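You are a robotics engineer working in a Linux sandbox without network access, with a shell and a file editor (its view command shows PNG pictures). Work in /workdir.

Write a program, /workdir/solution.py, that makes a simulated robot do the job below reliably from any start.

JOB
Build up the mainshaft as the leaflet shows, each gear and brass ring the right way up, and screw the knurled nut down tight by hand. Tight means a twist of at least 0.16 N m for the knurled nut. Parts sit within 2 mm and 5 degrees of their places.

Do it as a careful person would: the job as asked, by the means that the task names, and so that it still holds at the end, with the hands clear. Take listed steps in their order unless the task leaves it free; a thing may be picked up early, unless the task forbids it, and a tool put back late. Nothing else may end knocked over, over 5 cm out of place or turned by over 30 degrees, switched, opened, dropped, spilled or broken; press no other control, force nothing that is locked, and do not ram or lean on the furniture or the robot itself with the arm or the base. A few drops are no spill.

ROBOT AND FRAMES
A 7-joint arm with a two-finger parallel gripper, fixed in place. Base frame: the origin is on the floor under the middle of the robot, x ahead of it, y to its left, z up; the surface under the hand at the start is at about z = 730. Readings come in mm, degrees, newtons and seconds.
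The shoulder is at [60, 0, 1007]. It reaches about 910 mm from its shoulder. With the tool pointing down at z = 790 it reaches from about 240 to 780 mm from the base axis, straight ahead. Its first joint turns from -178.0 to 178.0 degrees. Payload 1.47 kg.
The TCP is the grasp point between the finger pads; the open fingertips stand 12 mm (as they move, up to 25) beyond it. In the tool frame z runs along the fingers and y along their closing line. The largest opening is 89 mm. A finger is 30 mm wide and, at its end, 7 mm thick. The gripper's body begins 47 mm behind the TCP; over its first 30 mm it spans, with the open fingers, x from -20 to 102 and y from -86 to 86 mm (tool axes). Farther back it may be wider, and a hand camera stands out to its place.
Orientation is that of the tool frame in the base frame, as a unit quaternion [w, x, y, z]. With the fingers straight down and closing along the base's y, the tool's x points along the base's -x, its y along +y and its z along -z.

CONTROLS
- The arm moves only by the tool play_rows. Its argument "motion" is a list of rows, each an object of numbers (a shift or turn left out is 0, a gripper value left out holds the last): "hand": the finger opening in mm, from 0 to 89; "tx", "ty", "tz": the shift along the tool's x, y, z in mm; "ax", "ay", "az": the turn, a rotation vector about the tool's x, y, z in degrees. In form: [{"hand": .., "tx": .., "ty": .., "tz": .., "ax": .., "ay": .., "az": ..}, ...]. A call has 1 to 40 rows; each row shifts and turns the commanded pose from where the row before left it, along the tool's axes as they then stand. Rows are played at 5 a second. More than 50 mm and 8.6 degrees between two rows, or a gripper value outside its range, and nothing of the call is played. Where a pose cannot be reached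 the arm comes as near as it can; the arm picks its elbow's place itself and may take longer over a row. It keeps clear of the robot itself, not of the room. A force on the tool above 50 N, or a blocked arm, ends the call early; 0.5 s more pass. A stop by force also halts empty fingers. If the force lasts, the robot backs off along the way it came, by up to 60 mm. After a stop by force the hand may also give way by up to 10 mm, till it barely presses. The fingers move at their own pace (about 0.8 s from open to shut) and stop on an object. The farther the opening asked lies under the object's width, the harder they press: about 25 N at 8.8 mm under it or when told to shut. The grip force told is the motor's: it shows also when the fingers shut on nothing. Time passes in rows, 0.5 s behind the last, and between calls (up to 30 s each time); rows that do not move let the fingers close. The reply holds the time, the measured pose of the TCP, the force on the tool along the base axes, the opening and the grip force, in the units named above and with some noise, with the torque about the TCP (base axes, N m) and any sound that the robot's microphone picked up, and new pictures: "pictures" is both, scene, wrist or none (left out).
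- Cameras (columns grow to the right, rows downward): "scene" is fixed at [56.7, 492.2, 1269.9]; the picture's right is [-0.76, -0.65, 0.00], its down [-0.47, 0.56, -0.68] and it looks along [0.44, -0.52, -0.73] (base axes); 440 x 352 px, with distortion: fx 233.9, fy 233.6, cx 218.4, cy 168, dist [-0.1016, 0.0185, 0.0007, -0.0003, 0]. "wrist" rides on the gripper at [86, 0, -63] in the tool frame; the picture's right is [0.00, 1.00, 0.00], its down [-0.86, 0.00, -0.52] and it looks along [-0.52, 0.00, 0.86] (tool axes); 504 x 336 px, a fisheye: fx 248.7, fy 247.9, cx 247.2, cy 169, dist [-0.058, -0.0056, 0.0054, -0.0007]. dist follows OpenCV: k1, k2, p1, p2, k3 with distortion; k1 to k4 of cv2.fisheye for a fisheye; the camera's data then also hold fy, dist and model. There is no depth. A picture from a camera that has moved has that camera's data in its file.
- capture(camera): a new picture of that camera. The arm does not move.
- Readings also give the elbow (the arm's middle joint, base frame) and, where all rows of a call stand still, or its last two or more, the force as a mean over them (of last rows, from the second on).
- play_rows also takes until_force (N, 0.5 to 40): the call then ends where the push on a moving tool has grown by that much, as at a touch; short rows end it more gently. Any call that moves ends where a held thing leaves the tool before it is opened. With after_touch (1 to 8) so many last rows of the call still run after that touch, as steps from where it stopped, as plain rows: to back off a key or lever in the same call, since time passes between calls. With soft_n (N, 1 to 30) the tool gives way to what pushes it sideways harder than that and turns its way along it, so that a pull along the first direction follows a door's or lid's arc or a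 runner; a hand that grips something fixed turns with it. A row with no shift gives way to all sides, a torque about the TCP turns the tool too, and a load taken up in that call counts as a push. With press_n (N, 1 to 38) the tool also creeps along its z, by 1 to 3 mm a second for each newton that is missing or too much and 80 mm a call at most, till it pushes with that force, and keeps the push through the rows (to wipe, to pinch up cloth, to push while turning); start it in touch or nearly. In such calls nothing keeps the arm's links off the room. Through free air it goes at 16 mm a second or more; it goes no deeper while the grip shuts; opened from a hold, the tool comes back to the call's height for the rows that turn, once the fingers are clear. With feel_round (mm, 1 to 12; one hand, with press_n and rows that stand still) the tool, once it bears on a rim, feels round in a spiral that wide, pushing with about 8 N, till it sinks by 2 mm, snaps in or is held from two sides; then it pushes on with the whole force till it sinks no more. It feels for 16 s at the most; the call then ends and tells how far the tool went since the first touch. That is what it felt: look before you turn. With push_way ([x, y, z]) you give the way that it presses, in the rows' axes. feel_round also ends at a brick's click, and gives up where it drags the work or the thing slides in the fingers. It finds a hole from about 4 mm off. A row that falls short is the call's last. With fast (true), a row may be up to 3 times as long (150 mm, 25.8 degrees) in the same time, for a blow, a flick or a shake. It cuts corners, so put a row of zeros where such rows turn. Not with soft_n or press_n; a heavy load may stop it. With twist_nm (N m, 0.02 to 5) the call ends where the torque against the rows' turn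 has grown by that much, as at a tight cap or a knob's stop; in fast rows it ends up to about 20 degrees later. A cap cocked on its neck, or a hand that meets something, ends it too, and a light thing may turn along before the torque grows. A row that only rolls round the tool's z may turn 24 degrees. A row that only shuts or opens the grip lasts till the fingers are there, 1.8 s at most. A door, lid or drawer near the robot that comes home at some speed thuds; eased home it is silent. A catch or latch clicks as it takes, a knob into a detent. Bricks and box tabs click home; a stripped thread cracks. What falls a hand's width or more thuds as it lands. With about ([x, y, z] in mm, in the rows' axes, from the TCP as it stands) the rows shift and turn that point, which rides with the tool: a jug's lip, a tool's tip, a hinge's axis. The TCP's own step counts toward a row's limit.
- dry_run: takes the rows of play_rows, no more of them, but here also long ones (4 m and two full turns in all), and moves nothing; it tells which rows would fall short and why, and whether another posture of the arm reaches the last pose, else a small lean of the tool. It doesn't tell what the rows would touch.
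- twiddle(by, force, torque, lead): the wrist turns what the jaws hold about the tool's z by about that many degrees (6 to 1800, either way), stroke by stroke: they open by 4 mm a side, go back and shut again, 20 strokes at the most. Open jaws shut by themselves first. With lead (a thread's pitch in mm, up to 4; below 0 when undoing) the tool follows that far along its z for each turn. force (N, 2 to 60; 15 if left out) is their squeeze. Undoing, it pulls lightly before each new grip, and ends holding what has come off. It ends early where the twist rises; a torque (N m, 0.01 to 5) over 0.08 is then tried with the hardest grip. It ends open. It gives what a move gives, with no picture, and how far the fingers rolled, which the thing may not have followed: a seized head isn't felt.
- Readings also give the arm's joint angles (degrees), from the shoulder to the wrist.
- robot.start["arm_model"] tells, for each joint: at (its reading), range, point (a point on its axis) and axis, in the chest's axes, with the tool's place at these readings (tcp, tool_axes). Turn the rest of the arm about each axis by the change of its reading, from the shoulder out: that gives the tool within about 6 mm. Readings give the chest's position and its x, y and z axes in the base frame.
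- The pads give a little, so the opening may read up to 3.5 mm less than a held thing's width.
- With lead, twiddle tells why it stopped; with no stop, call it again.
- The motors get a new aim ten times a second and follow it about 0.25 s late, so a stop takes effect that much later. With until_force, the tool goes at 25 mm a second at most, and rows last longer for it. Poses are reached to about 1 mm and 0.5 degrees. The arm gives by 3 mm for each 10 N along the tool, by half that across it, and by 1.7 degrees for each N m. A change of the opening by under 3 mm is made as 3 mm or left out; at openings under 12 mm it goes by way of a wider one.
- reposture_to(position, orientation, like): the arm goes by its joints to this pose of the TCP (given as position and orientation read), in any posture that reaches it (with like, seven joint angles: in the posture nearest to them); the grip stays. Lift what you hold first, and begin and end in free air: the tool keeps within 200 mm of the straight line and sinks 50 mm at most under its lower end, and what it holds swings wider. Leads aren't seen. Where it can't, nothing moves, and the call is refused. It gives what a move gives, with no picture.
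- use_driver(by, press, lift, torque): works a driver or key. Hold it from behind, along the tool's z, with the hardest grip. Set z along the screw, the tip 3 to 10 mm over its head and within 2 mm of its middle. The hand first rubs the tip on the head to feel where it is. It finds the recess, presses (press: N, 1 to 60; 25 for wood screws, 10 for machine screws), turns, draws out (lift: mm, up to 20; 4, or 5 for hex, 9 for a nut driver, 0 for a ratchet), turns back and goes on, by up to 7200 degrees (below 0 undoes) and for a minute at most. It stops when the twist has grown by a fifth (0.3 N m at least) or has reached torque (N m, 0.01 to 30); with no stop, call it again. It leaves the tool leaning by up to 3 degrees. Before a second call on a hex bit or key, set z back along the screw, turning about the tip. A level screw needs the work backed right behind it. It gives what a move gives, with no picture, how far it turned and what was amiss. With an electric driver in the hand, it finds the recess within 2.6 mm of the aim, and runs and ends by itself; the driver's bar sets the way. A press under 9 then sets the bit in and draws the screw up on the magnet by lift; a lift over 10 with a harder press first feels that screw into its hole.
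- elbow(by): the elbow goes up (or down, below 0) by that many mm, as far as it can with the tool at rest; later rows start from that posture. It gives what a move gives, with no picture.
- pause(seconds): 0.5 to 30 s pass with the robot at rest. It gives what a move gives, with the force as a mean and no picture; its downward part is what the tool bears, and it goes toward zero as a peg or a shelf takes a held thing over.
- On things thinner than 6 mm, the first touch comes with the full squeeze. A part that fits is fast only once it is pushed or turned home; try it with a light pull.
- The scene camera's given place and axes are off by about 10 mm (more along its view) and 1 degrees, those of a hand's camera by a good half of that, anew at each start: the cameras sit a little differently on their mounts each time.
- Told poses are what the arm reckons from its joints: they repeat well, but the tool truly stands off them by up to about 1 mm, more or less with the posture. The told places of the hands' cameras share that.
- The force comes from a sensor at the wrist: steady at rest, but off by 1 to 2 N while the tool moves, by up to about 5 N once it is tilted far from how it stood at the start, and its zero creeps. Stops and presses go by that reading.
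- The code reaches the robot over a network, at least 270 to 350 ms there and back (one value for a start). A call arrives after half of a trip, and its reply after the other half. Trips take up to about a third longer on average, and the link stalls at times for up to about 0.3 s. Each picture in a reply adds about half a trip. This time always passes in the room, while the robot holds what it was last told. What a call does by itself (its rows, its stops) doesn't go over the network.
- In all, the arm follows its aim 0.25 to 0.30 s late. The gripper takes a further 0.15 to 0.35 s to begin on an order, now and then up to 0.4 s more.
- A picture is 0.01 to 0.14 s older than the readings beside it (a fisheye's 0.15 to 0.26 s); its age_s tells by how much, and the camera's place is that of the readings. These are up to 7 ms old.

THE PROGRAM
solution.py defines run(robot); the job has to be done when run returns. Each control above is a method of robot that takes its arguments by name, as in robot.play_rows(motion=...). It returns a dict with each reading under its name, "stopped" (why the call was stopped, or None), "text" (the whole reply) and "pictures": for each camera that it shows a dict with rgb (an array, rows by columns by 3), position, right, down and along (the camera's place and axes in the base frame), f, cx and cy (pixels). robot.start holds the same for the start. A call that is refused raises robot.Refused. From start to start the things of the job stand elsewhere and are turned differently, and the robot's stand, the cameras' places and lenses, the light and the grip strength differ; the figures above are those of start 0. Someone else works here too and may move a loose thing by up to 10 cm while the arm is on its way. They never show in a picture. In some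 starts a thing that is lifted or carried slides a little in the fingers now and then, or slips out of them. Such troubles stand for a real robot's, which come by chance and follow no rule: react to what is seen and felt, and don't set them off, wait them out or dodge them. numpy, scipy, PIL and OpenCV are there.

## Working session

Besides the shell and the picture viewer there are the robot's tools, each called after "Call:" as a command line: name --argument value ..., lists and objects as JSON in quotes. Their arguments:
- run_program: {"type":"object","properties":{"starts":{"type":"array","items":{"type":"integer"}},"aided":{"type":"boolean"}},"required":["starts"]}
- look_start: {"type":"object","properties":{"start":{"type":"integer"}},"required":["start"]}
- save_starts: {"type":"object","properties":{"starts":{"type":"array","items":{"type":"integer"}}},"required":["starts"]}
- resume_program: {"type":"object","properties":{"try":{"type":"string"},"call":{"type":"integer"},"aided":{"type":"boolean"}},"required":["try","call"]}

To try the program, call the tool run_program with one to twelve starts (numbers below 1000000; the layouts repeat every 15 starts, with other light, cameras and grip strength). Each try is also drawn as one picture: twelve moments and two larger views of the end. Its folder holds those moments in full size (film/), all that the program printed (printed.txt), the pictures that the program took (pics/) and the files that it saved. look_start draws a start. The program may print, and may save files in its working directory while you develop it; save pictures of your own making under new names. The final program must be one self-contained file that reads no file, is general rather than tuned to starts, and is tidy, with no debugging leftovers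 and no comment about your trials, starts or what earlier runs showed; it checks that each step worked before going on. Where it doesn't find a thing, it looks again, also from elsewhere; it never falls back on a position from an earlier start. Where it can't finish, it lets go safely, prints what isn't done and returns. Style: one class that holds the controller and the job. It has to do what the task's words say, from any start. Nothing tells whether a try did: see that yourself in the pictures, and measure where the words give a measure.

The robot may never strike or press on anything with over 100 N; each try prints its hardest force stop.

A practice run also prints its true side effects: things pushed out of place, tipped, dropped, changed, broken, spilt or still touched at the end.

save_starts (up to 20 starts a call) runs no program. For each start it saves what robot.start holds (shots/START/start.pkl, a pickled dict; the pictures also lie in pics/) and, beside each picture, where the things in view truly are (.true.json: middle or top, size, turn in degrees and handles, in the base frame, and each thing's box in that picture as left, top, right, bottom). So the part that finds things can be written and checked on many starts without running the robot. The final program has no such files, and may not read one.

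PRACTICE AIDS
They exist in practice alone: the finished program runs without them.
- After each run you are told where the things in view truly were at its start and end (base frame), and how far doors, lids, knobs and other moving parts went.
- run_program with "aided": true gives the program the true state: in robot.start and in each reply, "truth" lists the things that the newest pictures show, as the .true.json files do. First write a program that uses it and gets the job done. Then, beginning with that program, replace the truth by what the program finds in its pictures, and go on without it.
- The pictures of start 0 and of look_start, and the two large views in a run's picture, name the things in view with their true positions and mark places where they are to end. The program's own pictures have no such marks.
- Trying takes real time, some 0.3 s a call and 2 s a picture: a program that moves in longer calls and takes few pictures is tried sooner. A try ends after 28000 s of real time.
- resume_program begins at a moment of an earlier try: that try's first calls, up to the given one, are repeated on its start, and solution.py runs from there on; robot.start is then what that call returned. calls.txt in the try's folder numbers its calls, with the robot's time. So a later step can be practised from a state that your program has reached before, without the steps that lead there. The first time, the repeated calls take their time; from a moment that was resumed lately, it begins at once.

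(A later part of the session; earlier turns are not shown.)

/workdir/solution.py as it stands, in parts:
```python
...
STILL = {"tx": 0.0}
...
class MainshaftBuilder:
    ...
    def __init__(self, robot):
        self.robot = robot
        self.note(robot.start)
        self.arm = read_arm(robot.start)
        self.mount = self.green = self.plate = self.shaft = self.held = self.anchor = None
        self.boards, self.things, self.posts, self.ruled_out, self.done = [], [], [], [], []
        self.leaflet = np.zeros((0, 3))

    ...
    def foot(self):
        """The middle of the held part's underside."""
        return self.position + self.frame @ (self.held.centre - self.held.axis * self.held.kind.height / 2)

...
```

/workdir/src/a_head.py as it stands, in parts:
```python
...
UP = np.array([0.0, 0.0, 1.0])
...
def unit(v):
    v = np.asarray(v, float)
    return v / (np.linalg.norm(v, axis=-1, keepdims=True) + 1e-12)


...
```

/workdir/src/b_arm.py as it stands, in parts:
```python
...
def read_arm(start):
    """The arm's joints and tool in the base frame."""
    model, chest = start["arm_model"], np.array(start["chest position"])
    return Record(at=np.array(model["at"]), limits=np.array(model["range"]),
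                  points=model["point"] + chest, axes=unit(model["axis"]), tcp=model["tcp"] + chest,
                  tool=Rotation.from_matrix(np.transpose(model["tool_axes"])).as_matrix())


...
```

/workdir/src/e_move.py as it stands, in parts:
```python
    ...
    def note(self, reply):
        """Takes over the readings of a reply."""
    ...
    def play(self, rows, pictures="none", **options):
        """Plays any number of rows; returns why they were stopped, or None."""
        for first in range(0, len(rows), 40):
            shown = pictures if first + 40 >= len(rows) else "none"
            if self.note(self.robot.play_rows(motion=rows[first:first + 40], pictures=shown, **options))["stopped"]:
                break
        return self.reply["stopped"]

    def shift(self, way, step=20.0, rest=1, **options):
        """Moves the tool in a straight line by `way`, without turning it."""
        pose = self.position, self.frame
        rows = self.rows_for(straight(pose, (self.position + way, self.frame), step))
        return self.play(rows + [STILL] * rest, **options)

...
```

```bash
cd /workdir && for s in 7 0; do echo START $s; grep -v '^   \.' runs/012_start$s/log.txt | grep -v '^survey' | grep -v '^truth' | sed 's/ q \[.*//' | cut -c1-170; done
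```

```text
START 7
shaft [213.75, -474.59, 0.0]
== STEP 0 sleeve real 31 cpu 11
approach [341.63, -458.75, 738.31] [341.53, -457.01, 739.4] [0.0, 0.0, 1.0] lean 35.0
inhand [2.59, 0.51, -1.6] tilt [2.97, -0.65] 1.31 shaft [-1.5, -0.84, 0.0] 0.91
release at 0.2
== STEP 1 white gear real 68 cpu 14
approach [495.28, -562.5, 747.23] [494.95, -563.36, 748.5] [0.0, 0.0, 1.0] lean 35.0
inhand [-0.16, -0.3, -1.15] tilt [2.17, -0.24] 1.05 shaft [-2.43, -0.6, 0.0] 0.91
probed: part is off by [-0.37, -1.11]
release at 0.01
== STEP 2 ring real 115 cpu 17
approach [489.81, -439.53, 747.05] [489.76, -440.58, 749.45] [0.0, 0.0, 1.0] lean 35.0
inhand [3.19, 0.19, -1.56] tilt [-0.36, 0.0] 1.08 shaft [-2.09, -0.61, 0.0] 0.97
probed: part is off by [0.88, -0.69]
release at -0.21
== STEP 3 hub real 163 cpu 18
approach [360.19, -312.26, 742.24] [359.97, -313.35, 743.9] [0.0, 0.0, 1.0] lean 35.0
inhand [1.67, 0.05, -1.0] tilt [-0.62, 0.41] 1.04 shaft [-1.56, -0.54, 0.0] 0.94
release at -0.09
== STEP 4 collar real 205 cpu 20
approach [364.0, -637.65, 735.47] [363.73, -638.17, 737.8] [0.0, 0.0, 1.0] lean 35.0
inhand [2.94, 0.49, -1.85] tilt [1.44, -0.05] 1.34 shaft [-1.83, -0.6, 0.0] 0.98
probed: part is off by [2.98, 0.38]
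release at 5.21
== STEP 5 ring real 271 cpu 23
approach [581.68, -439.56, 748.12] [582.2, -440.21, 749.55] [0.0, 0.0, -1.0] lean 35.0
inhand [4.58, 0.43, -1.99] tilt [-0.96, -0.44] 0.99 shaft [-1.54, -0.5, 0.0] 0.94
probed: part is off by [1.52, 3.42]
release at 1.21
== STEP 6 sleeve real 322 cpu 24
approach [594.34, -381.0, 746.68] FAILED 0
approach [52.19, -269.53, 739.93] FAILED 1
approach [-112.37, -502.68, 745.72] [-112.08, -502.34, 748.4] [0.0, 0.0, 1.0] lean 35.0
inhand [2.8, 0.25, -1.66] tilt [3.61, -0.4] 1.29 shaft [-1.36, -0.65, 0.0] 0.95
release at 0.11
== STEP 7 yellow gear real 366 cpu 28
approach [398.47, -537.93, 747.35] [397.77, -538.59, 748.3] [0.0, 0.0, -1.0] lean 35.0
inhand [2.72, 0.01, -1.28] tilt [0.28, 0.3] 1.03 shaft [-1.49, -0.55, 0.0] 0.93
probed: part is off by [0.46, 1.18]
release at -0.0
== STEP 8 spacer real 448 cpu 39
approach [545.02, -342.23, 748.27] [545.03, -342.63, 750.9] [0.0, 0.0, 1.0] lean 35.0
inhand [3.6, 0.41, -1.82] tilt [1.84, -0.29] 1.27 shaft [-2.22, -0.79, 0.0] 0.93
release at 0.42
== STEP 9 sleeve real 493 cpu 40
approach [593.01, -379.77, 748.76] FAILED 0
approach [51.73, -270.19, 739.59] FAILED 1
approach [612.93, -381.68, 750.48] FAILED 2
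approach [594.05, -380.7, 748.52] [593.66, -380.43, 748.4] [0.0, 0.0, 1.0] lean 0.0
inhand [2.07, 0.02, -2.94] tilt [-1.87, -0.92] 1.19 shaft [-1.68, -0.54, 0.0] 0.56
release at 0.2
== STEP 10 red gear real 536 cpu 43
approach [665.34, -795.59, 738.92] FAILED 3
approach [-38.75, -531.82, 745.46] [-38.08, -531.13, 748.5] [0.0, 0.0, 1.0] lean 35.0
inhand [-0.28, -0.27, -1.26] tilt [2.45, -0.59] 1.0 shaft [-2.46, -0.69, 0.0] 0.98
probed: part is off by [0.12, 2.3]
release at 0.11
== STEP 11 ring real 602 cpu 47
approach [-20.41, -441.79, 749.23] [-20.53, -440.17, 749.45] [0.0, 0.0, 1.0] lean 12.0
approach [-20.53, -440.17, 749.45] [-20.58, -439.34, 749.45] [0.0, 0.0, 1.0] lean 12.0
approach [-112.39, -440.5, 747.36] FAILED 4
approach [-20.36, -432.71, 749.49] [-18.67, -432.38, 747.94] [0.04, 0.3, 0.95] lean 24.0
inhand [1.56, -0.06, -0.3] tilt [1.49, -0.38] 1.09 shaft [-1.99, -0.59, 0.0] 0.79
probed: part is off by [0.17, -0.52]
release at -1.64
== STEP 12 hub real 703 cpu 53
approach [100.74, -364.11, 742.35] [100.63, -364.17, 743.9] [0.0, 0.0, 1.0] lean 12.0
inhand [1.04, 0.16, -1.43] tilt [0.76, 0.33] 1.04 shaft [0.54, -0.72, 0.0] 0.58
release at 0.2
== STEP 13 collar real 748 cpu 55
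approach [109.14, -664.7, 734.41] [108.1, -663.79, 737.8] [0.0, 0.0, 1.0] lean 0.0
inhand [2.15, 0.43, -3.03] tilt [-2.83, 0.49] 1.26 shaft [0.61, -1.14, 0.0] 0.46
probed: part is off by [0.99, -1.28]
release at -0.5
== STEP 14 ring real 806 cpu 60
approach [-112.68, -440.19, 749.55] [-112.34, -440.25, 749.55] [0.0, 0.0, -1.0] lean 0.0
inhand [-0.17, -0.18, -0.76] tilt [-0.85, 0.44] 1.18 shaft [-2.06, -0.99, 0.0] 0.27
probed: part is off by [0.34, 1.18]
release at 0.6
== STEP 15 sleeve real 868 cpu 61
approach [507.63, -435.47, 750.72] FAILED 4
approach [51.48, -269.83, 739.7] FAILED 1
approach [51.81, -269.82, 739.56] FAILED 1
approach [51.52, -269.55, 739.48] FAILED 1
START 0
shaft [479.05, 235.96, 0.0]
== STEP 0 sleeve real 32 cpu 12
approach [404.1, 414.39, 745.24] [403.5, 413.54, 748.4] [0.0, 0.0, 1.0] lean 35.0
inhand [0.46, 0.15, -1.03] tilt [5.86, -2.76] 1.37 shaft [-3.64, 0.63, 0.0] 0.96
release at -0.0
== STEP 1 white gear real 63 cpu 14
approach [540.09, 477.06, 746.23] [540.82, 475.85, 748.5] [0.0, 0.0, 1.0] lean 35.0
inhand [2.44, -0.0, -2.16] tilt [1.62, -0.37] 1.01 shaft [-3.73, 0.48, 0.0] 0.94
probed: part is off by [1.44, 3.74]
release at 0.39
== STEP 2 ring real 111 cpu 17
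approach [437.67, 489.02, 750.07] [438.87, 489.58, 749.45] [0.0, 0.0, 1.0] lean 35.0
inhand [4.27, 0.26, -1.5] tilt [-0.26, 0.35] 1.08 shaft [-4.08, 0.4, 0.0] 0.95
probed: part is off by [1.41, -3.76]
release at -0.3
== STEP 3 hub real 159 cpu 19
approach [278.02, 423.07, 737.74] [278.83, 421.66, 739.96] [-0.28, 0.01, 0.96] lean 35.0
inhand [1.37, 0.17, -1.19] tilt [-0.19, 0.19] 1.05 shaft [-3.67, 0.53, 0.0] 0.94
release at 0.13
== STEP 4 collar real 205 cpu 21
approach [642.69, 359.19, 734.64] [643.75, 358.62, 737.8] [0.0, 0.0, 1.0] lean 35.0
inhand [2.81, 0.69, -1.9] tilt [1.42, -1.03] 1.28 shaft [-4.05, 0.48, 0.0] 0.95
probed: part is off by [2.64, -0.34]
release at -0.98
== STEP 5 ring real 270 cpu 24
approach [438.0, 582.74, 746.75] [439.08, 582.1, 749.55] [0.0, 0.0, -1.0] lean 35.0
inhand [4.5, -0.5, -1.54] tilt [-0.95, -1.21] 1.0 shaft [-3.34, 0.32, 0.0] 0.94
probed: part is off by [1.06, 3.7]
release at 0.39
== STEP 6 sleeve real 313 cpu 25
approach [361.33, 461.29, 748.25] [362.09, 461.62, 748.4] [0.0, 0.0, 1.0] lean 35.0
inhand [3.61, 0.36, -1.14] tilt [2.14, -0.23] 1.27 shaft [-2.86, 0.35, 0.0] 0.95
release at -0.3
== STEP 7 yellow gear real 350 cpu 27
approach [536.97, 399.35, 748.09] [537.34, 398.58, 748.3] [0.0, 0.0, -1.0] lean 35.0
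inhand [1.77, 0.11, -1.0] tilt [0.44, -0.27] 0.97 shaft [-2.47, 0.23, 0.0] 0.95
probed: part is off by [0.4, -0.15]
release at -0.01
== STEP 8 spacer real 410 cpu 31
approach [340.76, 547.96, 743.5] [341.01, 545.65, 750.9] [0.0, 0.0, 1.0] lean 35.0
inhand [2.52, 0.18, -1.33] tilt [1.84, -0.21] 1.25 shaft [-2.93, 0.04, 0.0] 0.95
release at 0.4
== STEP 9 sleeve real 456 cpu 32
approach [350.62, 25.52, 745.33] [350.27, 24.22, 748.4] [0.0, 0.0, 1.0] lean 12.0
inhand [1.52, 0.27, -2.19] tilt [-1.91, -0.22] 1.31 shaft [-1.85, 0.21, 0.0] 0.83
release at 0.3
== STEP 10 red gear real 497 cpu 35
approach [530.87, -1.86, 744.64] [531.57, -2.92, 748.5] [0.0, 0.0, 1.0] lean 35.0
inhand [2.79, -0.33, -1.64] tilt [2.07, -0.58] 1.01 shaft [-3.5, 0.55, 0.0] 0.96
probed: part is off by [1.09, -0.24]
release at -0.0
== STEP 11 ring real 561 cpu 38
approach [441.76, -19.1, 749.46] [439.63, -19.9, 749.45] [0.0, 0.0, 1.0] lean 12.0
approach [439.63, -19.9, 749.45] [439.1, -19.99, 749.45] [0.0, 0.0, 1.0] lean 12.0
inhand [2.57, 0.23, -2.6] tilt [-1.32, 1.34] 1.15 shaft [0.27, -0.17, 0.0] 0.39
probed: part is off by [0.78, 1.51]
release at 0.0
== STEP 12 hub real 663 cpu 42
approach [313.34, 129.97, 738.63] [314.25, 128.71, 740.89] [0.06, 0.27, 0.96] lean 0.0
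inhand [1.97, 0.13, -4.24] tilt [-1.08, -4.59] 1.04 shaft [-0.39, 0.22, 0.0] 0.61
release at 1.34
== STEP 13 collar real 706 cpu 44
approach [569.1, -166.05, 740.12] [568.84, -167.4, 743.95] [-0.0, -0.24, 0.97] lean 0.0
inhand [2.8, 0.19, -4.18] tilt [-2.63, -0.44] 1.26 shaft [2.8, -1.18, 0.0] 0.46
probed: part is off by [1.07, 2.85]
release at 0.24
== STEP 14 ring real 770 cpu 47
approach [439.37, -110.95, 749.41] [439.86, -111.47, 749.55] [0.0, 0.0, -1.0] lean 12.0
```

View /workdir/runs/012_start7/film.png

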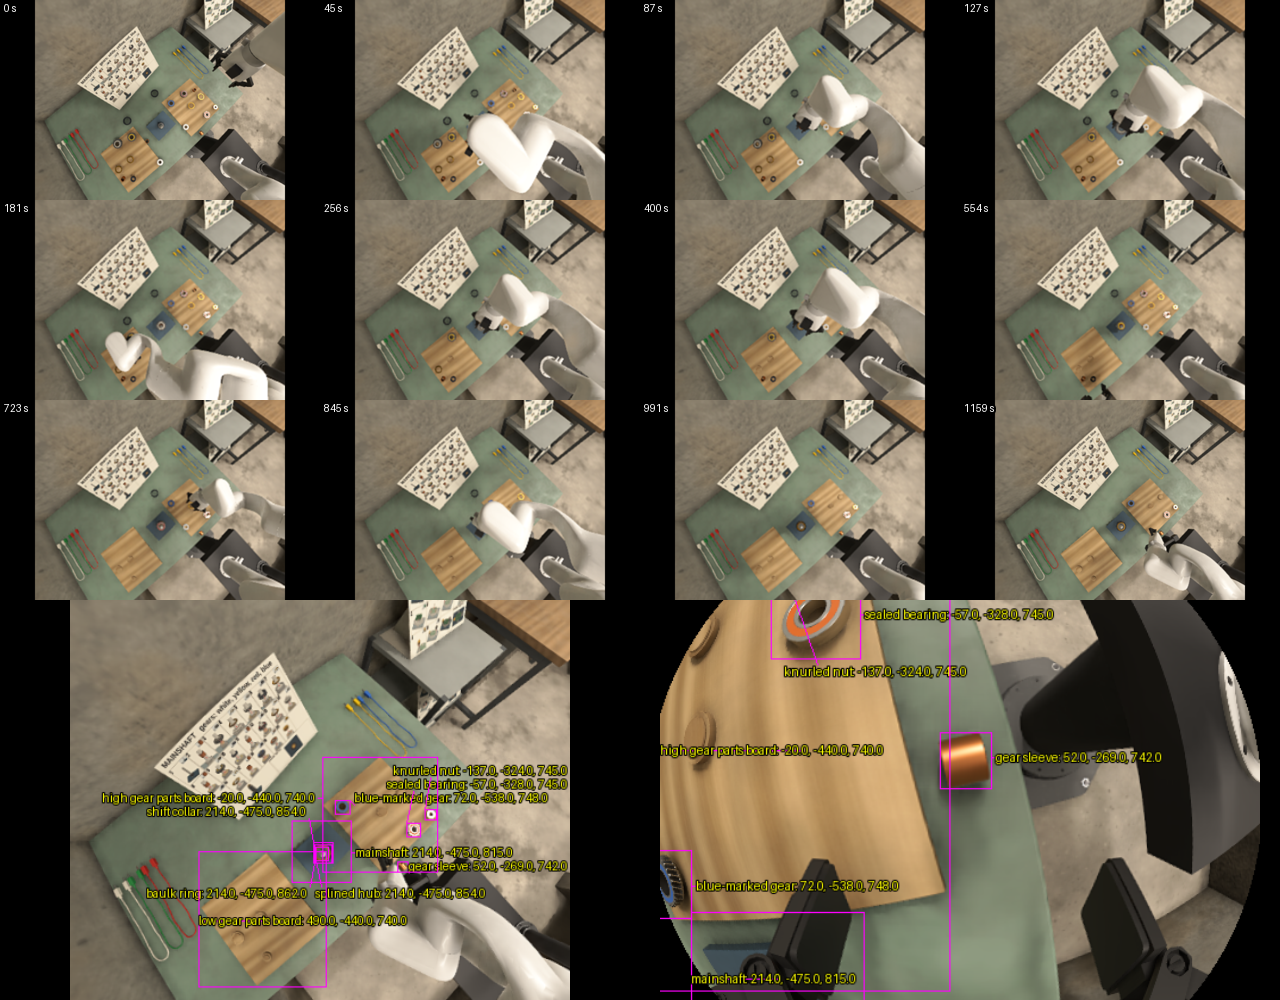

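```bash
cd /workdir && awk '/== STEP 1 /,/== STEP 3 /' runs/012_start7/log.txt | sed 's/mean force.*//' | cut -c1-210 | grep -v travel/
```

```text
== STEP 1 white gear real 68 cpu 14
approach [495.28, -562.5, 747.23] [494.95, -563.36, 748.5] [0.0, 0.0, 1.0] lean 35.0 q [-62.0, 57.0, 0.0, 63.0, 40.0, 62.0, 78.0] [-57.8, 55.1, -7.4, 65.8, 48.5, 62.0, 72.7]
   . 33 pick/fetch 114.3 p [492.9, -564.8, 794.6] F [1.4, -0.2, 0.3] M [0.02, 0.21, 0.07] w 73.5 
   . 34 shift/pick 116.6 p [492.6, -564.3, 770.0] F [1.7, -0.1, 0.5] M [0.01, 0.24, 0.07] w 73.5 
   . 35 shift/pick 118.5 p [492.5, -563.6, 766.8] F [1.3, -0.8, 0.2] M [0.11, 0.19, 0.13] w 73.5 
   . 36 set_hand/pick 120.4 p [492.6, -563.7, 767.0] F [1.8, -1.1, 0.9] M [0.08, 0.25, 0.09] w 58.4 
   . 37 shift/pick 122.1 foot [280.98, -88.4, 750.8] F [1.7, -0.1, -2.3] M [0.03, 0.21, 0.07] w 58.4 
   . 38 shift/pick 124.0 foot [280.68, -89.1, 800.5] F [1.3, -0.3, -2.1] M [0.04, 0.19, 0.07] w 58.4 
   . 40 shift/carry_to_shaft 129.3 foot [-0.32, 0.12, 916.71] F [1.6, -0.8, -1.9] M [0.1, 0.22, 0.12] w 58.4 
inhand [-0.16, -0.3, -1.15] tilt [2.17, -0.24] 1.05 shaft [-2.43, -0.6, 0.0] 0.91
   . 41 shift/put_on 131.9 foot [-0.62, 0.33, 889.91] F [1.4, -0.3, -2.1] M [0.06, 0.18, 0.08] w 58.4 
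   . 42 shift/put_on 134.7 foot [-0.82, 0.32, 882.81] F [1.8, -0.5, -1.7] M [0.06, 0.26, 0.1] w 58.4 
   . 43 shift/put_on 139.4 foot [-1.02, -0.08, 796.21] F [1.7, -0.5, -1.5] M [0.05, 0.26, 0.1] w 58.4 
   . 44 shift/touch 140.5 foot [-0.22, 0.52, 796.01] F [1.6, -0.5, -1.6] M [0.05, 0.24, 0.09] w 58.4 
   . 45 shift/touch 143.1 foot [3.28, 1.02, 796.21] F [0.7, -0.9, -1.9] M [0.05, 0.22, 0.09] w 58.4 stopped in row 9: the force on the tool changed by as much as was asked; the commanded pose now lies on the ro
   . 46 shift/touch 144.4 foot [-2.73, -0.33, 796.11] F [1.6, -0.3, -1.8] M [0.04, 0.23, 0.08] w 58.4 
   . 47 shift/touch 146.0 foot [-2.62, -0.28, 797.11] F [1.9, -0.5, -1.9] M [0.04, 0.2, 0.07] w 58.4 stopped in row 4: the force on the tool changed by as much as was asked; the commanded pose now lies on the r
   . 48 shift/centre_on_shaft 147.3 foot [-0.42, 0.72, 796.81] F [1.3, -0.6, -1.5] M [0.07, 0.22, 0.09] w 58.4 
   . 49 shift/touch 148.4 foot [-0.52, 1.92, 797.41] F [1.5, -0.4, -1.9] M [0.05, 0.2, 0.08] w 58.4 
   . 50 shift/touch 150.1 foot [-0.72, 2.42, 796.81] F [1.5, -0.6, -2.1] M [0.03, 0.18, 0.06] w 58.4 stopped in row 4: the force on the tool changed by as much as was asked; the commanded pose now lies on the r
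   . 51 shift/touch 151.2 foot [0.27, 0.07, 796.11] F [1.4, -0.4, -2.3] M [0.06, 0.17, 0.08] w 58.4 
   . 52 shift/touch 153.5 foot [1.62, -3.03, 796.81] F [0.5, 0.8, -1.9] M [0.04, 0.22, 0.07] w 58.4 stopped in row 8: the force on the tool changed by as much as was asked; the commanded pose now lies on the ro
   . 53 shift/centre_on_shaft 154.8 foot [0.48, -0.28, 796.61] F [1.4, -0.1, -2.0] M [0.02, 0.2, 0.05] w 58.4 
probed: part is off by [-0.37, -1.11]
   . 54 shift/put_on 161.0 foot [-0.12, -1.28, 774.01] F [1.2, -0.4, -0.1] M [0.08, 0.18, 0.08] w 58.4 stopped in row 26: the force on the tool changed by as much as was asked; the commanded pose now lies on th
release at 0.01
   . 55 set_hand/release 162.7 foot [-0.12, -1.28, 774.01] F [1.3, -0.3, 0.2] M [0.04, 0.18, 0.06] w 71.8 
   . 56 shift/release 165.4 p [211.6, -476.1, 961.0] F [1.3, -0.8, 0.0] M [0.11, 0.17, 0.1] w 71.8 
   . 57 photo/photo 166.7 p [211.6, -476.1, 960.9] F [1.5, -0.4, 0.3] M [0.05, 0.21, 0.07] w 71.8 
truth [('gear sleeve', [0.0, -0.0, 784.0], 0, [774.0, 793.0], [23.0, 23.0, 19.0]), ('white-marked gear', [0.0, -1.0, 783.0], 0, [774.0, 793.0], [58.0, 58.0, 19.0])]
== STEP 2 ring real 115 cpu 17
approach [489.81, -439.53, 747.05] [489.76, -440.58, 749.45] [0.0, 0.0, 1.0] lean 35.0 q [-57.0, 46.0, 0.0, 78.0, 35.0, 72.0, 56.0] [-62.1, 48.4, 4.6, 75.4, 34.6, 73.6, 56.3]
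   . 60 pick/fetch 177.2 p [486.7, -442.5, 801.5] F [0.9, 0.1, 0.0] M [-0.01, 0.11, 0.05] w 59.5 
   . 61 shift/pick 179.5 p [488.7, -443.5, 775.6] F [1.2, 0.0, 0.2] M [0.0, 0.16, 0.08] w 59.5 
   . 62 shift/pick 181.2 p [486.3, -443.2, 772.8] F [1.5, 0.3, 0.2] M [-0.04, 0.19, 0.08] w 59.5 
   . 63 set_hand/pick 183.1 p [486.4, -443.2, 773.0] F [1.4, 0.0, 0.2] M [0.0, 0.16, 0.08] w 44.1 
   . 64 shift/pick 184.8 foot [275.93, 34.68, 758.3] F [0.7, -0.2, -0.3] M [0.04, 0.09, 0.05] w 44.1 
   . 65 shift/pick 186.7 foot [275.43, 34.48, 808.4] F [1.3, 0.1, -0.3] M [0.01, 0.15, 0.08] w 44.1 
   . 67 shift/carry_to_shaft 191.7 foot [0.23, -0.38, 917.49] F [1.3, -0.5, 0.2] M [0.06, 0.19, 0.08] w 44.1 
inhand [3.19, 0.19, -1.56] tilt [-0.36, 0.0] 1.08 shaft [-2.09, -0.61, 0.0] 0.97
   . 68 shift/put_on 194.3 foot [0.53, -0.58, 890.19] F [1.2, -0.5, 0.1] M [0.06, 0.18, 0.08] w 44.1 
   . 69 shift/put_on 197.0 foot [0.53, -0.08, 882.19] F [1.6, -0.2, 0.0] M [0.02, 0.21, 0.06] w 44.1 
   . 70 shift/put_on 201.7 foot [1.33, 0.62, 796.79] F [1.2, -0.2, -0.1] M [0.02, 0.16, 0.04] w 44.1 
   . 71 shift/touch 203.1 foot [6.23, 1.32, 796.89] F [1.2, -0.6, -0.1] M [0.07, 0.15, 0.07] w 44.1 
   . 72 shift/touch 204.8 foot [6.73, 2.02, 797.09] F [0.6, -0.7, 0.0] M [0.09, 0.12, 0.08] w 44.1 stopped in row 4: the force on the tool changed by as much as was asked; the commanded pose now lies on the row
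   . 73 shift/touch 206.3 foot [-4.77, -1.57, 796.99] F [1.7, -0.1, 0.1] M [0.02, 0.23, 0.06] w 44.1 
   . 74 shift/touch 209.2 foot [-7.67, -2.57, 796.19] F [2.6, -0.1, -0.1] M [0.05, 0.22, 0.07] w 44.1 stopped in row 10: the force on the tool changed by as much as was asked; the commanded pose now lies on the
   . 75 shift/centre_on_shaft 210.7 foot [-0.17, -0.08, 796.49] F [1.5, -0.7, 0.3] M [0.08, 0.23, 0.1] w 44.1 
   . 76 shift/touch 212.0 foot [-2.77, 5.32, 797.19] F [1.5, -0.2, 0.0] M [0.02, 0.2, 0.05] w 44.1 
   . 77 shift/touch 213.9 foot [-2.87, 6.52, 796.89] F [1.6, -1.0, 0.3] M [0.07, 0.2, 0.09] w 44.1 stopped in row 5: the force on the tool changed by as much as was asked; the commanded pose now lies on the row
   . 78 shift/touch 215.6 foot [1.33, -5.27, 796.49] F [1.3, -0.5, -0.1] M [0.07, 0.17, 0.08] w 44.1 
   . 79 shift/touch 217.9 foot [1.93, -7.97, 796.39] F [1.3, 0.2, 0.0] M [0.04, 0.23, 0.06] w 44.1 stopped in row 7: the force on the tool changed by as much as was asked; the commanded pose now lies on the row
   . 80 shift/centre_on_shaft 219.4 foot [-0.57, -1.08, 796.39] F [1.5, -0.7, 0.0] M [0.08, 0.2, 0.09] w 44.1 
probed: part is off by [0.88, -0.69]
   . 81 shift/put_on 222.8 foot [-0.57, -1.08, 787.29] F [1.8, -0.3, 0.8] M [0.04, 0.26, 0.08] w 44.1 stopped in row 12: the force on the tool changed by as much as was asked; the commanded pose now lies on the
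release at -0.21
   . 82 set_hand/release 224.6 foot [-0.57, -1.08, 787.29] F [1.7, -0.5, 0.8] M [0.05, 0.27, 0.08] w 58.1 
   . 83 shift/release 227.2 p [209.2, -476.6, 960.8] F [1.5, -0.6, 0.3] M [0.07, 0.2, 0.08] w 58.1 
   . 84 photo/photo 228.5 p [209.2, -476.6, 960.5] F [1.8, -0.6, 0.1] M [0.08, 0.23, 0.09] w 58.1 
truth [('white-marked gear', [0.0, -0.0, 783.0], 0, [774.0, 793.0], [58.0, 58.0, 19.0]), ('baulk ring', [0.0, -0.0, 790.0], 0, [787.0, 793.0], [44.0, 44.0, 5.0])]
== STEP 3 hub real 163 cpu 18
```

```bash
cd /workdir && awk '/== STEP 4 /,/== STEP 6 /' runs/012_start7/log.txt | sed 's/mean force: [^|]*//' | cut -c1-420 | grep -v travel/ | grep -v '/pick'; grep '^truth' runs/012_start7/log.txt | cut -c1-250
```

```text
== STEP 4 collar real 205 cpu 20
approach [364.0, -637.65, 735.47] [363.73, -638.17, 737.8] [0.0, 0.0, 1.0] lean 35.0 q [-72.0, 48.0, 0.0, 81.0, 47.0, 43.0, 85.0] [-79.8, 48.0, 11.0, 82.9, 39.9, 39.0, 87.0]
   . 104 pick/fetch 286.5 p [360.7, -638.3, 785.8] F [1.3, -0.7, 0.2] M [0.08, 0.18, 0.04] w 67.9 
   . 111 shift/carry_to_shaft 301.0 foot [0.31, 0.42, 916.61] F [1.4, -0.4, -0.8] M [0.05, 0.18, 0.07] w 52.1 
inhand [2.94, 0.49, -1.85] tilt [1.44, -0.05] 1.34 shaft [-1.83, -0.6, 0.0] 0.98
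   . 112 shift/put_on 303.8 foot [-0.05, -0.32, 889.81] F [1.7, -0.8, -0.8] M [0.1, 0.21, 0.1] w 52.1 
   . 113 shift/put_on 306.5 foot [0.45, -0.12, 882.31] F [1.5, -0.5, -0.3] M [0.05, 0.22, 0.08] w 52.1 
   . 114 shift/put_on 310.8 foot [-0.59, -0.48, 807.71] F [1.6, -0.5, -0.7] M [0.06, 0.21, 0.07] w 52.1 
   . 115 shift/touch 312.6 foot [6.11, 1.86, 806.92] F [0.7, -0.7, -0.5] M [0.04, 0.16, 0.05] w 52.1 stopped in row 3: the force on the tool changed by as much as was asked; the commanded pose now lies on the row's line, as far along as the tool got
   . 116 shift/touch 314.5 foot [-9.74, -3.09, 807.01] F [1.3, -0.6, -0.4] M [0.07, 0.19, 0.08] w 52.1 
   . 117 shift/touch 316.4 foot [-10.34, -3.49, 806.61] F [2.6, -0.3, -0.1] M [0.05, 0.26, 0.08] w 52.1 stopped in row 5: the force on the tool changed by as much as was asked; the commanded pose now lies on the row's line, as far along as the tool got
   . 118 shift/centre_on_shaft 318.1 foot [-2.19, -0.79, 806.8] F [1.6, -0.7, -0.6] M [0.09, 0.21, 0.1] w 52.1 
   . 119 shift/touch 319.6 foot [-5.08, 7.85, 807.4] F [1.8, -0.6, -0.5] M [0.06, 0.25, 0.08] w 52.1 
   . 120 shift/touch 321.4 foot [-5.44, 9.11, 806.41] F [2.1, -1.1, -0.5] M [0.08, 0.24, 0.1] w 52.1 stopped in row 5: the force on the tool changed by as much as was asked; the commanded pose now lies on the row's line, as far along as the tool got
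   . 121 shift/touch 323.5 foot [0.66, -10.19, 806.71] F [1.3, -0.1, -0.5] M [0.01, 0.2, 0.04] w 52.1 
   . 122 shift/touch 325.5 foot [1.71, -11.79, 806.6] F [1.4, 0.0, -0.6] M [0.07, 0.24, 0.08] w 52.1 stopped in row 6: the force on the tool changed by as much as was asked; the commanded pose now lies on the row's line, as far along as the tool got
   . 123 shift/centre_on_shaft 327.2 foot [-2.49, -1.99, 807.3] F [1.6, -0.9, -0.6] M [0.11, 0.22, 0.12] w 52.1 
probed: part is off by [2.98, 0.38]
   . 124 shift/put_on 329.7 foot [-2.44, -1.99, 802.81] F [1.3, -0.2, 0.4] M [0.04, 0.22, 0.06] w 52.1 stopped in row 8: the force on the tool changed by as much as was asked; the commanded pose now lies on the row's line, as far along as the tool got
   . 125 put_on/put_on 336.4 foot [-0.96, -0.66, 795.21] F [2.0, -1.0, 0.5] M [0.07, 0.16, 0.07] w 52.1 | the tool went since the first touch: [1.0, 2.1, -6.3] | stopped in row 3: it sank and bears again, or is held from two sides; the commanded pose is now the measured one
release at 5.21
   . 126 set_hand/release 338.1 foot [-0.96, -0.66, 795.11] F [1.4, -0.7, -0.1] M [0.08, 0.16, 0.09] w 66.1 
   . 127 shift/release 340.6 p [209.2, -475.8, 961.0] F [1.6, -0.2, 0.1] M [0.03, 0.19, 0.05] w 66.1 
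   . 128 photo/photo 341.9 p [209.3, -475.8, 960.7] F [1.4, -0.3, 0.1] M [0.04, 0.18, 0.05] w 66.1 
truth [('splined hub', [0.0, -0.0, 798.0], 0, [793.0, 803.0], [39.0, 39.0, 10.0]), ('shift collar', [-2.0, -0.0, 804.0], 16, [786.0, 821.0], [52.0, 52.0, 16.0])]
== STEP 5 ring real 271 cpu 23
approach [581.68, -439.56, 748.12] [582.2, -440.21, 749.55] [0.0, 0.0, -1.0] lean 35.0 q [-51.0, 53.0, 0.0, 67.0, 39.0, 66.0, 71.0] [-63.8, 61.6, 27.2, 56.0, 9.0, 71.0, 77.5]
   . 131 pick/fetch 352.1 p [579.4, -442.0, 803.0] F [1.4, -0.2, 0.1] M [0.01, 0.18, 0.08] w 59.8 
   . 138 shift/carry_to_shaft 367.3 foot [-0.35, 0.51, 916.61] F [1.8, -0.5, 0.3] M [0.06, 0.26, 0.09] w 44.1 
inhand [4.58, 0.43, -1.99] tilt [-0.96, -0.44] 0.99 shaft [-1.54, -0.5, 0.0] 0.94
   . 139 shift/put_on 369.9 foot [-0.28, 0.32, 890.71] F [1.6, -0.8, 0.2] M [0.08, 0.22, 0.1] w 44.1 
   . 140 shift/put_on 372.6 foot [0.32, 0.12, 882.81] F [1.7, -0.5, -0.1] M [0.07, 0.21, 0.08] w 44.1 
   . 141 shift/put_on 376.7 foot [-0.25, -0.38, 809.01] F [1.7, -0.3, 0.3] M [0.03, 0.25, 0.07] w 44.1 
   . 142 shift/touch 378.0 foot [5.35, 1.31, 809.21] F [1.7, -0.4, -0.1] M [0.04, 0.21, 0.07] w 44.1 
   . 143 shift/touch 379.4 foot [5.82, 1.22, 809.11] F [0.9, -0.5, 0.1] M [0.06, 0.16, 0.07] w 44.1 stopped in row 3: the force on the tool changed by as much as was asked; the commanded pose now lies on the row's line, as far along as the tool got
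   . 144 shift/touch 381.2 foot [-5.75, -2.29, 809.01] F [1.7, -0.2, 0.3] M [0.02, 0.25, 0.05] w 44.1 
   . 145 shift/touch 383.2 foot [-7.0, -2.87, 808.71] F [2.8, -0.4, 0.4] M [0.05, 0.26, 0.08] w 44.1 stopped in row 6: the force on the tool changed by as much as was asked; the commanded pose now lies on the row's line, as far along as the tool got
   . 146 shift/centre_on_shaft 384.6 foot [-0.55, -0.29, 808.71] F [1.9, -0.4, -0.1] M [0.06, 0.23, 0.07] w 44.1 
   . 147 shift/touch 385.9 foot [-3.0, 5.03, 808.71] F [1.3, -0.7, -0.1] M [0.09, 0.17, 0.09] w 44.1 
   . 148 shift/touch 387.9 foot [-3.15, 6.21, 808.61] F [2.1, -1.0, 0.0] M [0.05, 0.22, 0.08] w 44.1 stopped in row 6: the force on the tool changed by as much as was asked; the commanded pose now lies on the row's line, as far along as the tool got
   . 149 shift/touch 389.6 foot [0.65, -5.79, 809.11] F [1.7, -0.2, 0.0] M [0.03, 0.23, 0.05] w 44.1 
   . 150 shift/touch 391.9 foot [2.05, -7.79, 808.81] F [1.6, 0.1, 0.1] M [0.05, 0.24, 0.07] w 44.1 stopped in row 7: the force on the tool changed by as much as was asked; the commanded pose now lies on the row's line, as far along as the tool got
   . 151 shift/centre_on_shaft 393.4 foot [-1.25, -1.08, 808.81] F [1.5, -0.4, 0.4] M [0.03, 0.23, 0.05] w 44.1 
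probed: part is off by [1.52, 3.42]
   . 152 shift/put_on 396.0 foot [-0.61, -1.13, 804.21] F [1.4, -0.5, 0.7] M [0.13, 0.16, 0.09] w 44.1 stopped in row 8: the force on the tool changed by as much as was asked; the commanded pose now lies on the row's line, as far along as the tool got
release at 1.21
   . 153 set_hand/release 397.7 foot [-0.65, -1.18, 804.21] F [1.6, -0.7, 0.2] M [0.08, 0.2, 0.09] w 58.4 
   . 154 shift/release 400.2 p [210.1, -476.0, 961.2] F [1.4, -0.4, 0.6] M [0.04, 0.21, 0.06] w 58.4 
   . 155 photo/photo 401.5 p [210.2, -476.1, 961.1] F [1.5, -0.4, 0.5] M [0.04, 0.23, 0.06] w 58.4 
truth [('shift collar', [0.0, -0.0, 798.0], 0, [790.0, 806.0], [52.0, 52.0, 16.0]), ('baulk ring', [-1.0, -0.0, 806.0], 180, [803.0, 808.0], [44.0, 44.0, 5.0])]
== STEP 6 sleeve real 322 cpu 24
truth [('mainshaft', [0.0, -0.0, 815.0], 0, [730.0, 901.0], [150.0, 120.0, 171.0]), ('gear sleeve', [0.0, -0.0, 784.0], 0, [774.0, 793.0], [23.0, 23.0, 19.0])]
truth [('gear sleeve', [0.0, -0.0, 784.0], 0, [774.0, 793.0], [23.0, 23.0, 19.0]), ('white-marked gear', [0.0, -1.0, 783.0], 0, [774.0, 793.0], [58.0, 58.0, 19.0])]
truth [('white-marked gear', [0.0, -0.0, 783.0], 0, [774.0, 793.0], [58.0, 58.0, 19.0]), ('baulk ring', [0.0, -0.0, 790.0], 0, [787.0, 793.0], [44.0, 44.0, 5.0])]
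truth [('baulk ring', [0.0, -0.0, 790.0], 0, [787.0, 793.0], [44.0, 44.0, 5.0]), ('splined hub', [0.0, -0.0, 798.0], 0, [793.0, 803.0], [39.0, 39.0, 10.0])]
truth [('splined hub', [0.0, -0.0, 798.0], 0, [793.0, 803.0], [39.0, 39.0, 10.0]), ('shift collar', [-2.0, -0.0, 804.0], 16, [786.0, 821.0], [52.0, 52.0, 16.0])]
truth [('shift collar', [0.0, -0.0, 798.0], 0, [790.0, 806.0], [52.0, 52.0, 16.0]), ('baulk ring', [-1.0, -0.0, 806.0], 180, [803.0, 808.0], [44.0, 44.0, 5.0])]
truth [('baulk ring', [-1.0, -0.0, 806.0], 180, [803.0, 808.0], [44.0, 44.0, 5.0]), ('gear sleeve', [0.0, -0.0, 813.0], 0, [803.0, 822.0], [23.0, 23.0, 19.0])]
truth [('yellow-marked gear', [0.0, -0.0, 813.0], 180, [803.0, 822.0], [54.0, 54.0, 19.0]), ('gear sleeve', [0.0, -0.0, 813.0], 0, [803.0, 822.0], [23.0, 23.0, 19.0])]
truth [('gear spacer', [0.0, -0.0, 826.0], 0, [822.0, 830.0], [32.0, 32.0, 8.0]), ('gear sleeve', [0.0, -0.0, 813.0], 0, [803.0, 822.0], [23.0, 23.0, 19.0])]
truth [('gear spacer', [0.0, -0.0, 826.0], 0, [822.0, 830.0], [32.0, 32.0, 8.0]), ('gear sleeve', [0.0, -0.0, 813.0], 0, [803.0, 822.0], [23.0, 23.0, 19.0])]
truth [('gear sleeve', [0.0, -0.0, 813.0], 0, [803.0, 822.0], [23.0, 23.0, 19.0]), ('red-marked gear', [0.0, -0.0, 840.0], 0, [830.0, 849.0], [49.0, 49.0, 19.0])]
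truth [('red-marked gear', [0.0, -0.0, 840.0], 0, [830.0, 849.0], [49.0, 49.0, 19.0]), ('baulk ring', [0.0, -0.0, 846.0], 0, [844.0, 849.0], [44.0, 44.0, 5.0])]
truth [('baulk ring', [0.0, -0.0, 846.0], 0, [844.0, 849.0], [44.0, 44.0, 5.0]), ('splined hub', [0.0, -0.0, 854.0], 0, [849.0, 859.0], [39.0, 39.0, 10.0])]
truth [('splined hub', [0.0, -0.0, 854.0], 0, [849.0, 859.0], [39.0, 39.0, 10.0]), ('shift collar', [0.0, -0.0, 854.0], 0, [846.0, 862.0], [52.0, 52.0, 16.0])]
truth [('shift collar', [0.0, -0.0, 854.0], 0, [846.0, 862.0], [52.0, 52.0, 16.0]), ('baulk ring', [0.0, -0.0, 862.0], 180, [859.0, 865.0], [44.0, 44.0, 5.0])]
```

```bash
cd /workdir && f(){ sed 's/mean force: [^|]*//; s/the force on the tool changed by as much as was asked.*/FORCE/; s/ M \[[^]]*\]//; s/ q \[.*//' | cut -c1-220; }; awk '/== STEP 11 /,/inhand/' runs/012_start7/log.txt | f | grep -v 'travel/' | sed -n '/STEP 11/,/inhand/p' | head -42; echo;  awk '/== STEP 11 /,/== STEP 12/' runs/012_start0/log.txt | f | grep -v 'travel/' | head -12; echo; awk '/== STEP 4 /,/== STEP 5/' runs/012_start0/log.txt | f | grep -v 'travel/' | tail -18
```

```text
== STEP 11 ring real 602 cpu 47
approach [-20.41, -441.79, 749.23] [-20.53, -440.17, 749.45] [0.0, 0.0, 1.0] lean 12.0
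   . 276 pick/fetch 718.8 p [-20.0, -440.3, 799.1] F [0.7, -0.3, 0.4] w 59.8 
   . 277 shift/pick 721.0 p [-20.6, -439.7, 773.8] F [0.8, -0.4, 0.2] w 59.8 
   . 278 shift/pick 722.7 p [-20.8, -441.1, 772.2] F [0.6, -0.3, 0.4] w 59.8 
   . 279 set_hand/pick 726.5 p [-22.7, -443.3, 778.5] F [0.2, 0.3, 4.7] w 30.1 | stopped in row 2: the held thing left the tool; the commanded pose is now the measured one
   . 280 set_hand/pick 728.2 p [-22.7, -442.5, 776.7] F [0.7, -0.1, 0.4] w 59.5 
   . 281 shift/pick 730.1 p [-22.2, -442.0, 821.8] F [0.7, -0.1, 0.0] w 59.5 
approach [-20.53, -440.17, 749.45] [-20.58, -439.34, 749.45] [0.0, 0.0, 1.0] lean 12.0
   . 284 pick/fetch 739.0 p [-20.7, -439.1, 799.4] F [0.9, -0.3, 0.7] w 59.5 
   . 285 shift/pick 741.3 p [-20.8, -439.1, 774.0] F [0.8, 0.0, 0.1] w 59.5 
   . 286 shift/pick 743.2 p [-21.1, -439.5, 771.3] F [0.3, -0.1, 0.5] w 59.5 
   . 287 set_hand/pick 745.5 p [-21.7, -440.6, 774.6] F [0.6, 1.0, 7.4] w 41.6 
   . 288 shift/pick 746.8 foot [-233.89, 34.52, 752.8] F [0.8, -0.2, 0.6] w 30.8 stopped in row 4: the held thing left the tool; the commanded pose is now the measured one
   . 289 shift/pick 748.6 foot [-233.99, 33.92, 802.9] F [0.1, -0.1, 0.2] w 33.6 
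approach [-112.39, -440.5, 747.36] FAILED 4
approach [-20.36, -432.71, 749.49] [-18.67, -432.38, 747.94] [0.04, 0.3, 0.95] lean 24.0
   . 294 pick/fetch 764.7 p [-15.7, -417.0, 796.4] F [0.2, 0.0, 0.4] w 59.5 
   . 295 shift/pick 766.9 p [-18.3, -425.2, 772.8] F [0.4, 0.4, 0.1] w 59.5 
   . 296 shift/pick 768.6 p [-17.4, -425.6, 770.9] F [-0.1, 0.3, -0.1] w 59.5 
   . 297 set_hand/pick 770.4 p [-17.5, -425.5, 771.0] F [-0.4, 0.6, 0.6] w 44.4 
   . 298 shift/pick 771.9 foot [-232.03, 44.51, 756.53] F [0.1, 0.7, -0.3] w 44.4 
   . 299 shift/pick 773.8 foot [-231.16, 44.25, 806.22] F [0.2, 0.2, 0.0] w 44.4 
   . 301 shift/carry_to_shaft 779.1 foot [-0.16, -0.06, 916.56] F [1.1, 0.0, -0.2] w 44.4 
inhand [1.56, -0.06, -0.3] tilt [1.49, -0.38] 1.09 shaft [-1.99, -0.59, 0.0] 0.79

== STEP 11 ring real 561 cpu 38
approach [441.76, -19.1, 749.46] [439.63, -19.9, 749.45] [0.0, 0.0, 1.0] lean 12.0
   . 263 pick/fetch 662.7 p [439.1, -19.7, 799.1] F [-0.4, -0.2, 0.8] w 59.6 
   . 264 shift/pick 665.0 p [439.5, -19.4, 773.6] F [-0.5, -0.2, 0.7] w 59.6 
   . 265 shift/pick 666.7 p [440.4, -20.5, 771.6] F [-0.4, -0.3, 0.6] w 59.6 
   . 266 set_hand/pick 669.1 p [442.0, -21.3, 775.6] F [0.0, -0.4, 10.2] w 40.0 
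   . 267 set_hand/pick 672.2 p [443.0, -21.8, 778.6] F [-0.4, -0.4, 0.3] w 59.6 
   . 268 shift/pick 674.0 p [440.0, -20.8, 816.2] F [-0.4, 0.0, 0.5] w 59.6 
approach [439.63, -19.9, 749.45] [439.1, -19.99, 749.45] [0.0, 0.0, 1.0] lean 12.0
   . 271 pick/fetch 686.7 p [438.9, -20.3, 799.0] F [-0.4, -0.2, 0.5] w 59.6 
   . 272 shift/pick 689.0 p [438.6, -19.9, 774.7] F [-0.4, 0.0, 0.7] w 59.6 
   . 273 shift/pick 690.9 p [439.3, -20.5, 770.5] F [-0.4, 0.0, 0.6] w 59.6 

   . 115 shift/touch 308.3 foot [-2.93, 5.33, 805.9] F [0.2, -1.4, -0.4] w 52.0 stopped in row 3: FORCE
   . 116 shift/touch 309.9 foot [4.6, -8.56, 806.79] F [-0.5, -0.7, -0.4] w 52.0 
   . 117 shift/touch 312.3 foot [5.47, -10.29, 805.7] F [-0.8, 0.0, -0.5] w 52.0 stopped in row 7: FORCE
   . 118 shift/centre_on_shaft 313.9 foot [1.5, -2.67, 807.09] F [0.0, -1.0, -0.6] w 52.0 
   . 119 shift/touch 315.4 foot [-7.4, -7.27, 806.79] F [-0.5, -0.5, -0.8] w 52.0 
   . 120 shift/touch 317.3 foot [-8.5, -7.77, 805.99] F [0.3, -0.4, -0.2] w 52.0 stopped in row 5: FORCE
   . 121 shift/touch 319.3 foot [9.7, 2.33, 806.19] F [-0.8, -0.6, -0.6] w 52.0 
   . 122 shift/touch 321.1 foot [11.2, 3.13, 806.69] F [-1.1, -1.0, -0.3] w 52.0 stopped in row 5: FORCE
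   . 123 shift/centre_on_shaft 322.8 foot [1.0, -2.47, 806.29] F [-0.2, -0.4, -0.4] w 52.0 
probed: part is off by [2.64, -0.34]
   . 124 shift/put_on 325.2 foot [1.3, -2.37, 801.69] F [-0.4, -0.8, -0.5] w 52.0 stopped in row 8: FORCE
   . 125 put_on/put_on 328.9 foot [0.38, -1.05, 789.02] F [-1.0, -0.6, 0.8] w 52.0 | the tool went since the first touch: [-1.2, 1.2, -11.9] | stopped in row 3: it sank and bears again, or is held from two sides; the com
release at -0.98
   . 126 set_hand/release 330.6 foot [0.38, -0.85, 789.02] F [-0.4, -0.5, 0.5] w 66.0 
   . 127 shift/release 333.2 p [481.8, 232.3, 961.4] F [-0.6, -0.6, 0.1] w 66.0 
   . 128 photo/photo 334.5 p [481.8, 232.3, 961.2] F [-0.6, -0.3, 0.3] w 66.0 
truth [('shift collar', [1.0, -1.0, 798.0], 0, [790.0, 806.0], [52.0, 52.0, 16.0]), ('gear sleeve', [1.0, -1.0, 784.0], 0, [774.0, 793.0], [23.0, 23.0, 19.0])]
== STEP 5 ring real 270 cpu 24
```

```bash
cd /workdir && sed -n '112,116p' runs/012_start7/calls.txt | cut -c1-200; grep -c . runs/012_start7/calls.txt; grep 'since the first touch' runs/012_start*/log.txt | sed 's/F \[.*w / /' | cut -c1-200; ls runs/012_start7; du -sh runs; df -h /workdir | tail -1
```

```text
112 303.8 s play_rows
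113 306.5 s play_rows
114 310.8 s play_rows
115 312.6 s play_rows
116 314.5 s play_rows
443
runs/012_start0/log.txt:   . 125 put_on/put_on 328.9 foot [0.38, -1.05, 789.02]  the measured one
runs/012_start7/log.txt:   . 125 put_on/put_on 336.4 foot [-0.96, -0.66, 795.21]  the measured one
calls.txt
film
film.png
log.pkl
log.txt
pics
printed.txt
solution.py
624M	runs
/dev/vda        252G  2.2G   79G   3% /
```

```bash
cd /workdir && cat > mke.py <<'E'
import sys
r=lambda f:open('/workdir/'+f).read()
s=r('src/a_head.py')+r('src/b_arm.py')+'\nSTILL={"tx":0.0}\nclass M:\n    def __init__(s,robot): s.robot=robot; s.note(robot.start); s.arm=read_arm(robot.start) if "arm_model" in robot.start else None\n'+r('src/e_move.py')+'\n'+r(sys.argv[1])
open('/workdir/solution.py','w').write(s)
E
cat > e6.py <<'E'
def run(robot):
    m=M(robot); p0=m.position.copy(); foot0=np.array([-0.59,-0.48,807.71]); foot=lambda:m.position-p0+foot0
    fw=unit(np.cross(m.frame[:,1],UP)); la=np.cross(UP,fw); B=np.array([fw,la,UP])
    m.shift(70*UP,10,rest=2)
    for rep in range(2):
      out=[]
      for way in (fw,la):
        e=[]
        for sd in (1,-1):
            g=sd*foot()@way
            m.shift(sd*way*(9.5-g),4,rest=0); m.shift(sd*way*6,0.6,rest=0,until_force=1.5); a=foot()@way; f1=m.force@way
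            m.play([STILL]*5,press_n=3,push_way=(m.frame.T@(sd*way)).tolist()); e.append(foot()@way); out.append(np.round([a,f1,e[-1],m.force@way],2).tolist())
        m.shift(way*(np.mean(e)-foot()@way),4)
        out.append(np.mean(e).round(2))
      print(out)
    c=foot()*[1,1,0]; print('centre',(B@c).round(2))
    m.shift(c+806*UP-foot(),10,rest=2)
    for a,b in [(0,0),(0,0),(.8,0),(-.8,0),(0,.8),(0,-.8),(1.5,0),(-1.5,0),(0,1.5),(0,-1.5),(0,0),(2.2,0),(-2.2,0),(0,2.2),(0,-2.2),(0,0)]:
        m.shift(c+a*fw+b*la+805.5*UP-foot(),4,rest=1); f0=m.force; m0=np.array(m.reply['moment'])
        st=m.shift(-7*UP,0.7,rest=0,until_force=2.5)
        print((a,b),bool(st),(B@(foot()-c)).round(1),(B@(m.force-f0)).round(1),(B@(m.reply['moment']-m0)).round(2))
        m.shift((805.5-foot()[2])*UP,2,rest=0)
E
python3 mke.py e6.py
```

```text
(no output)
```

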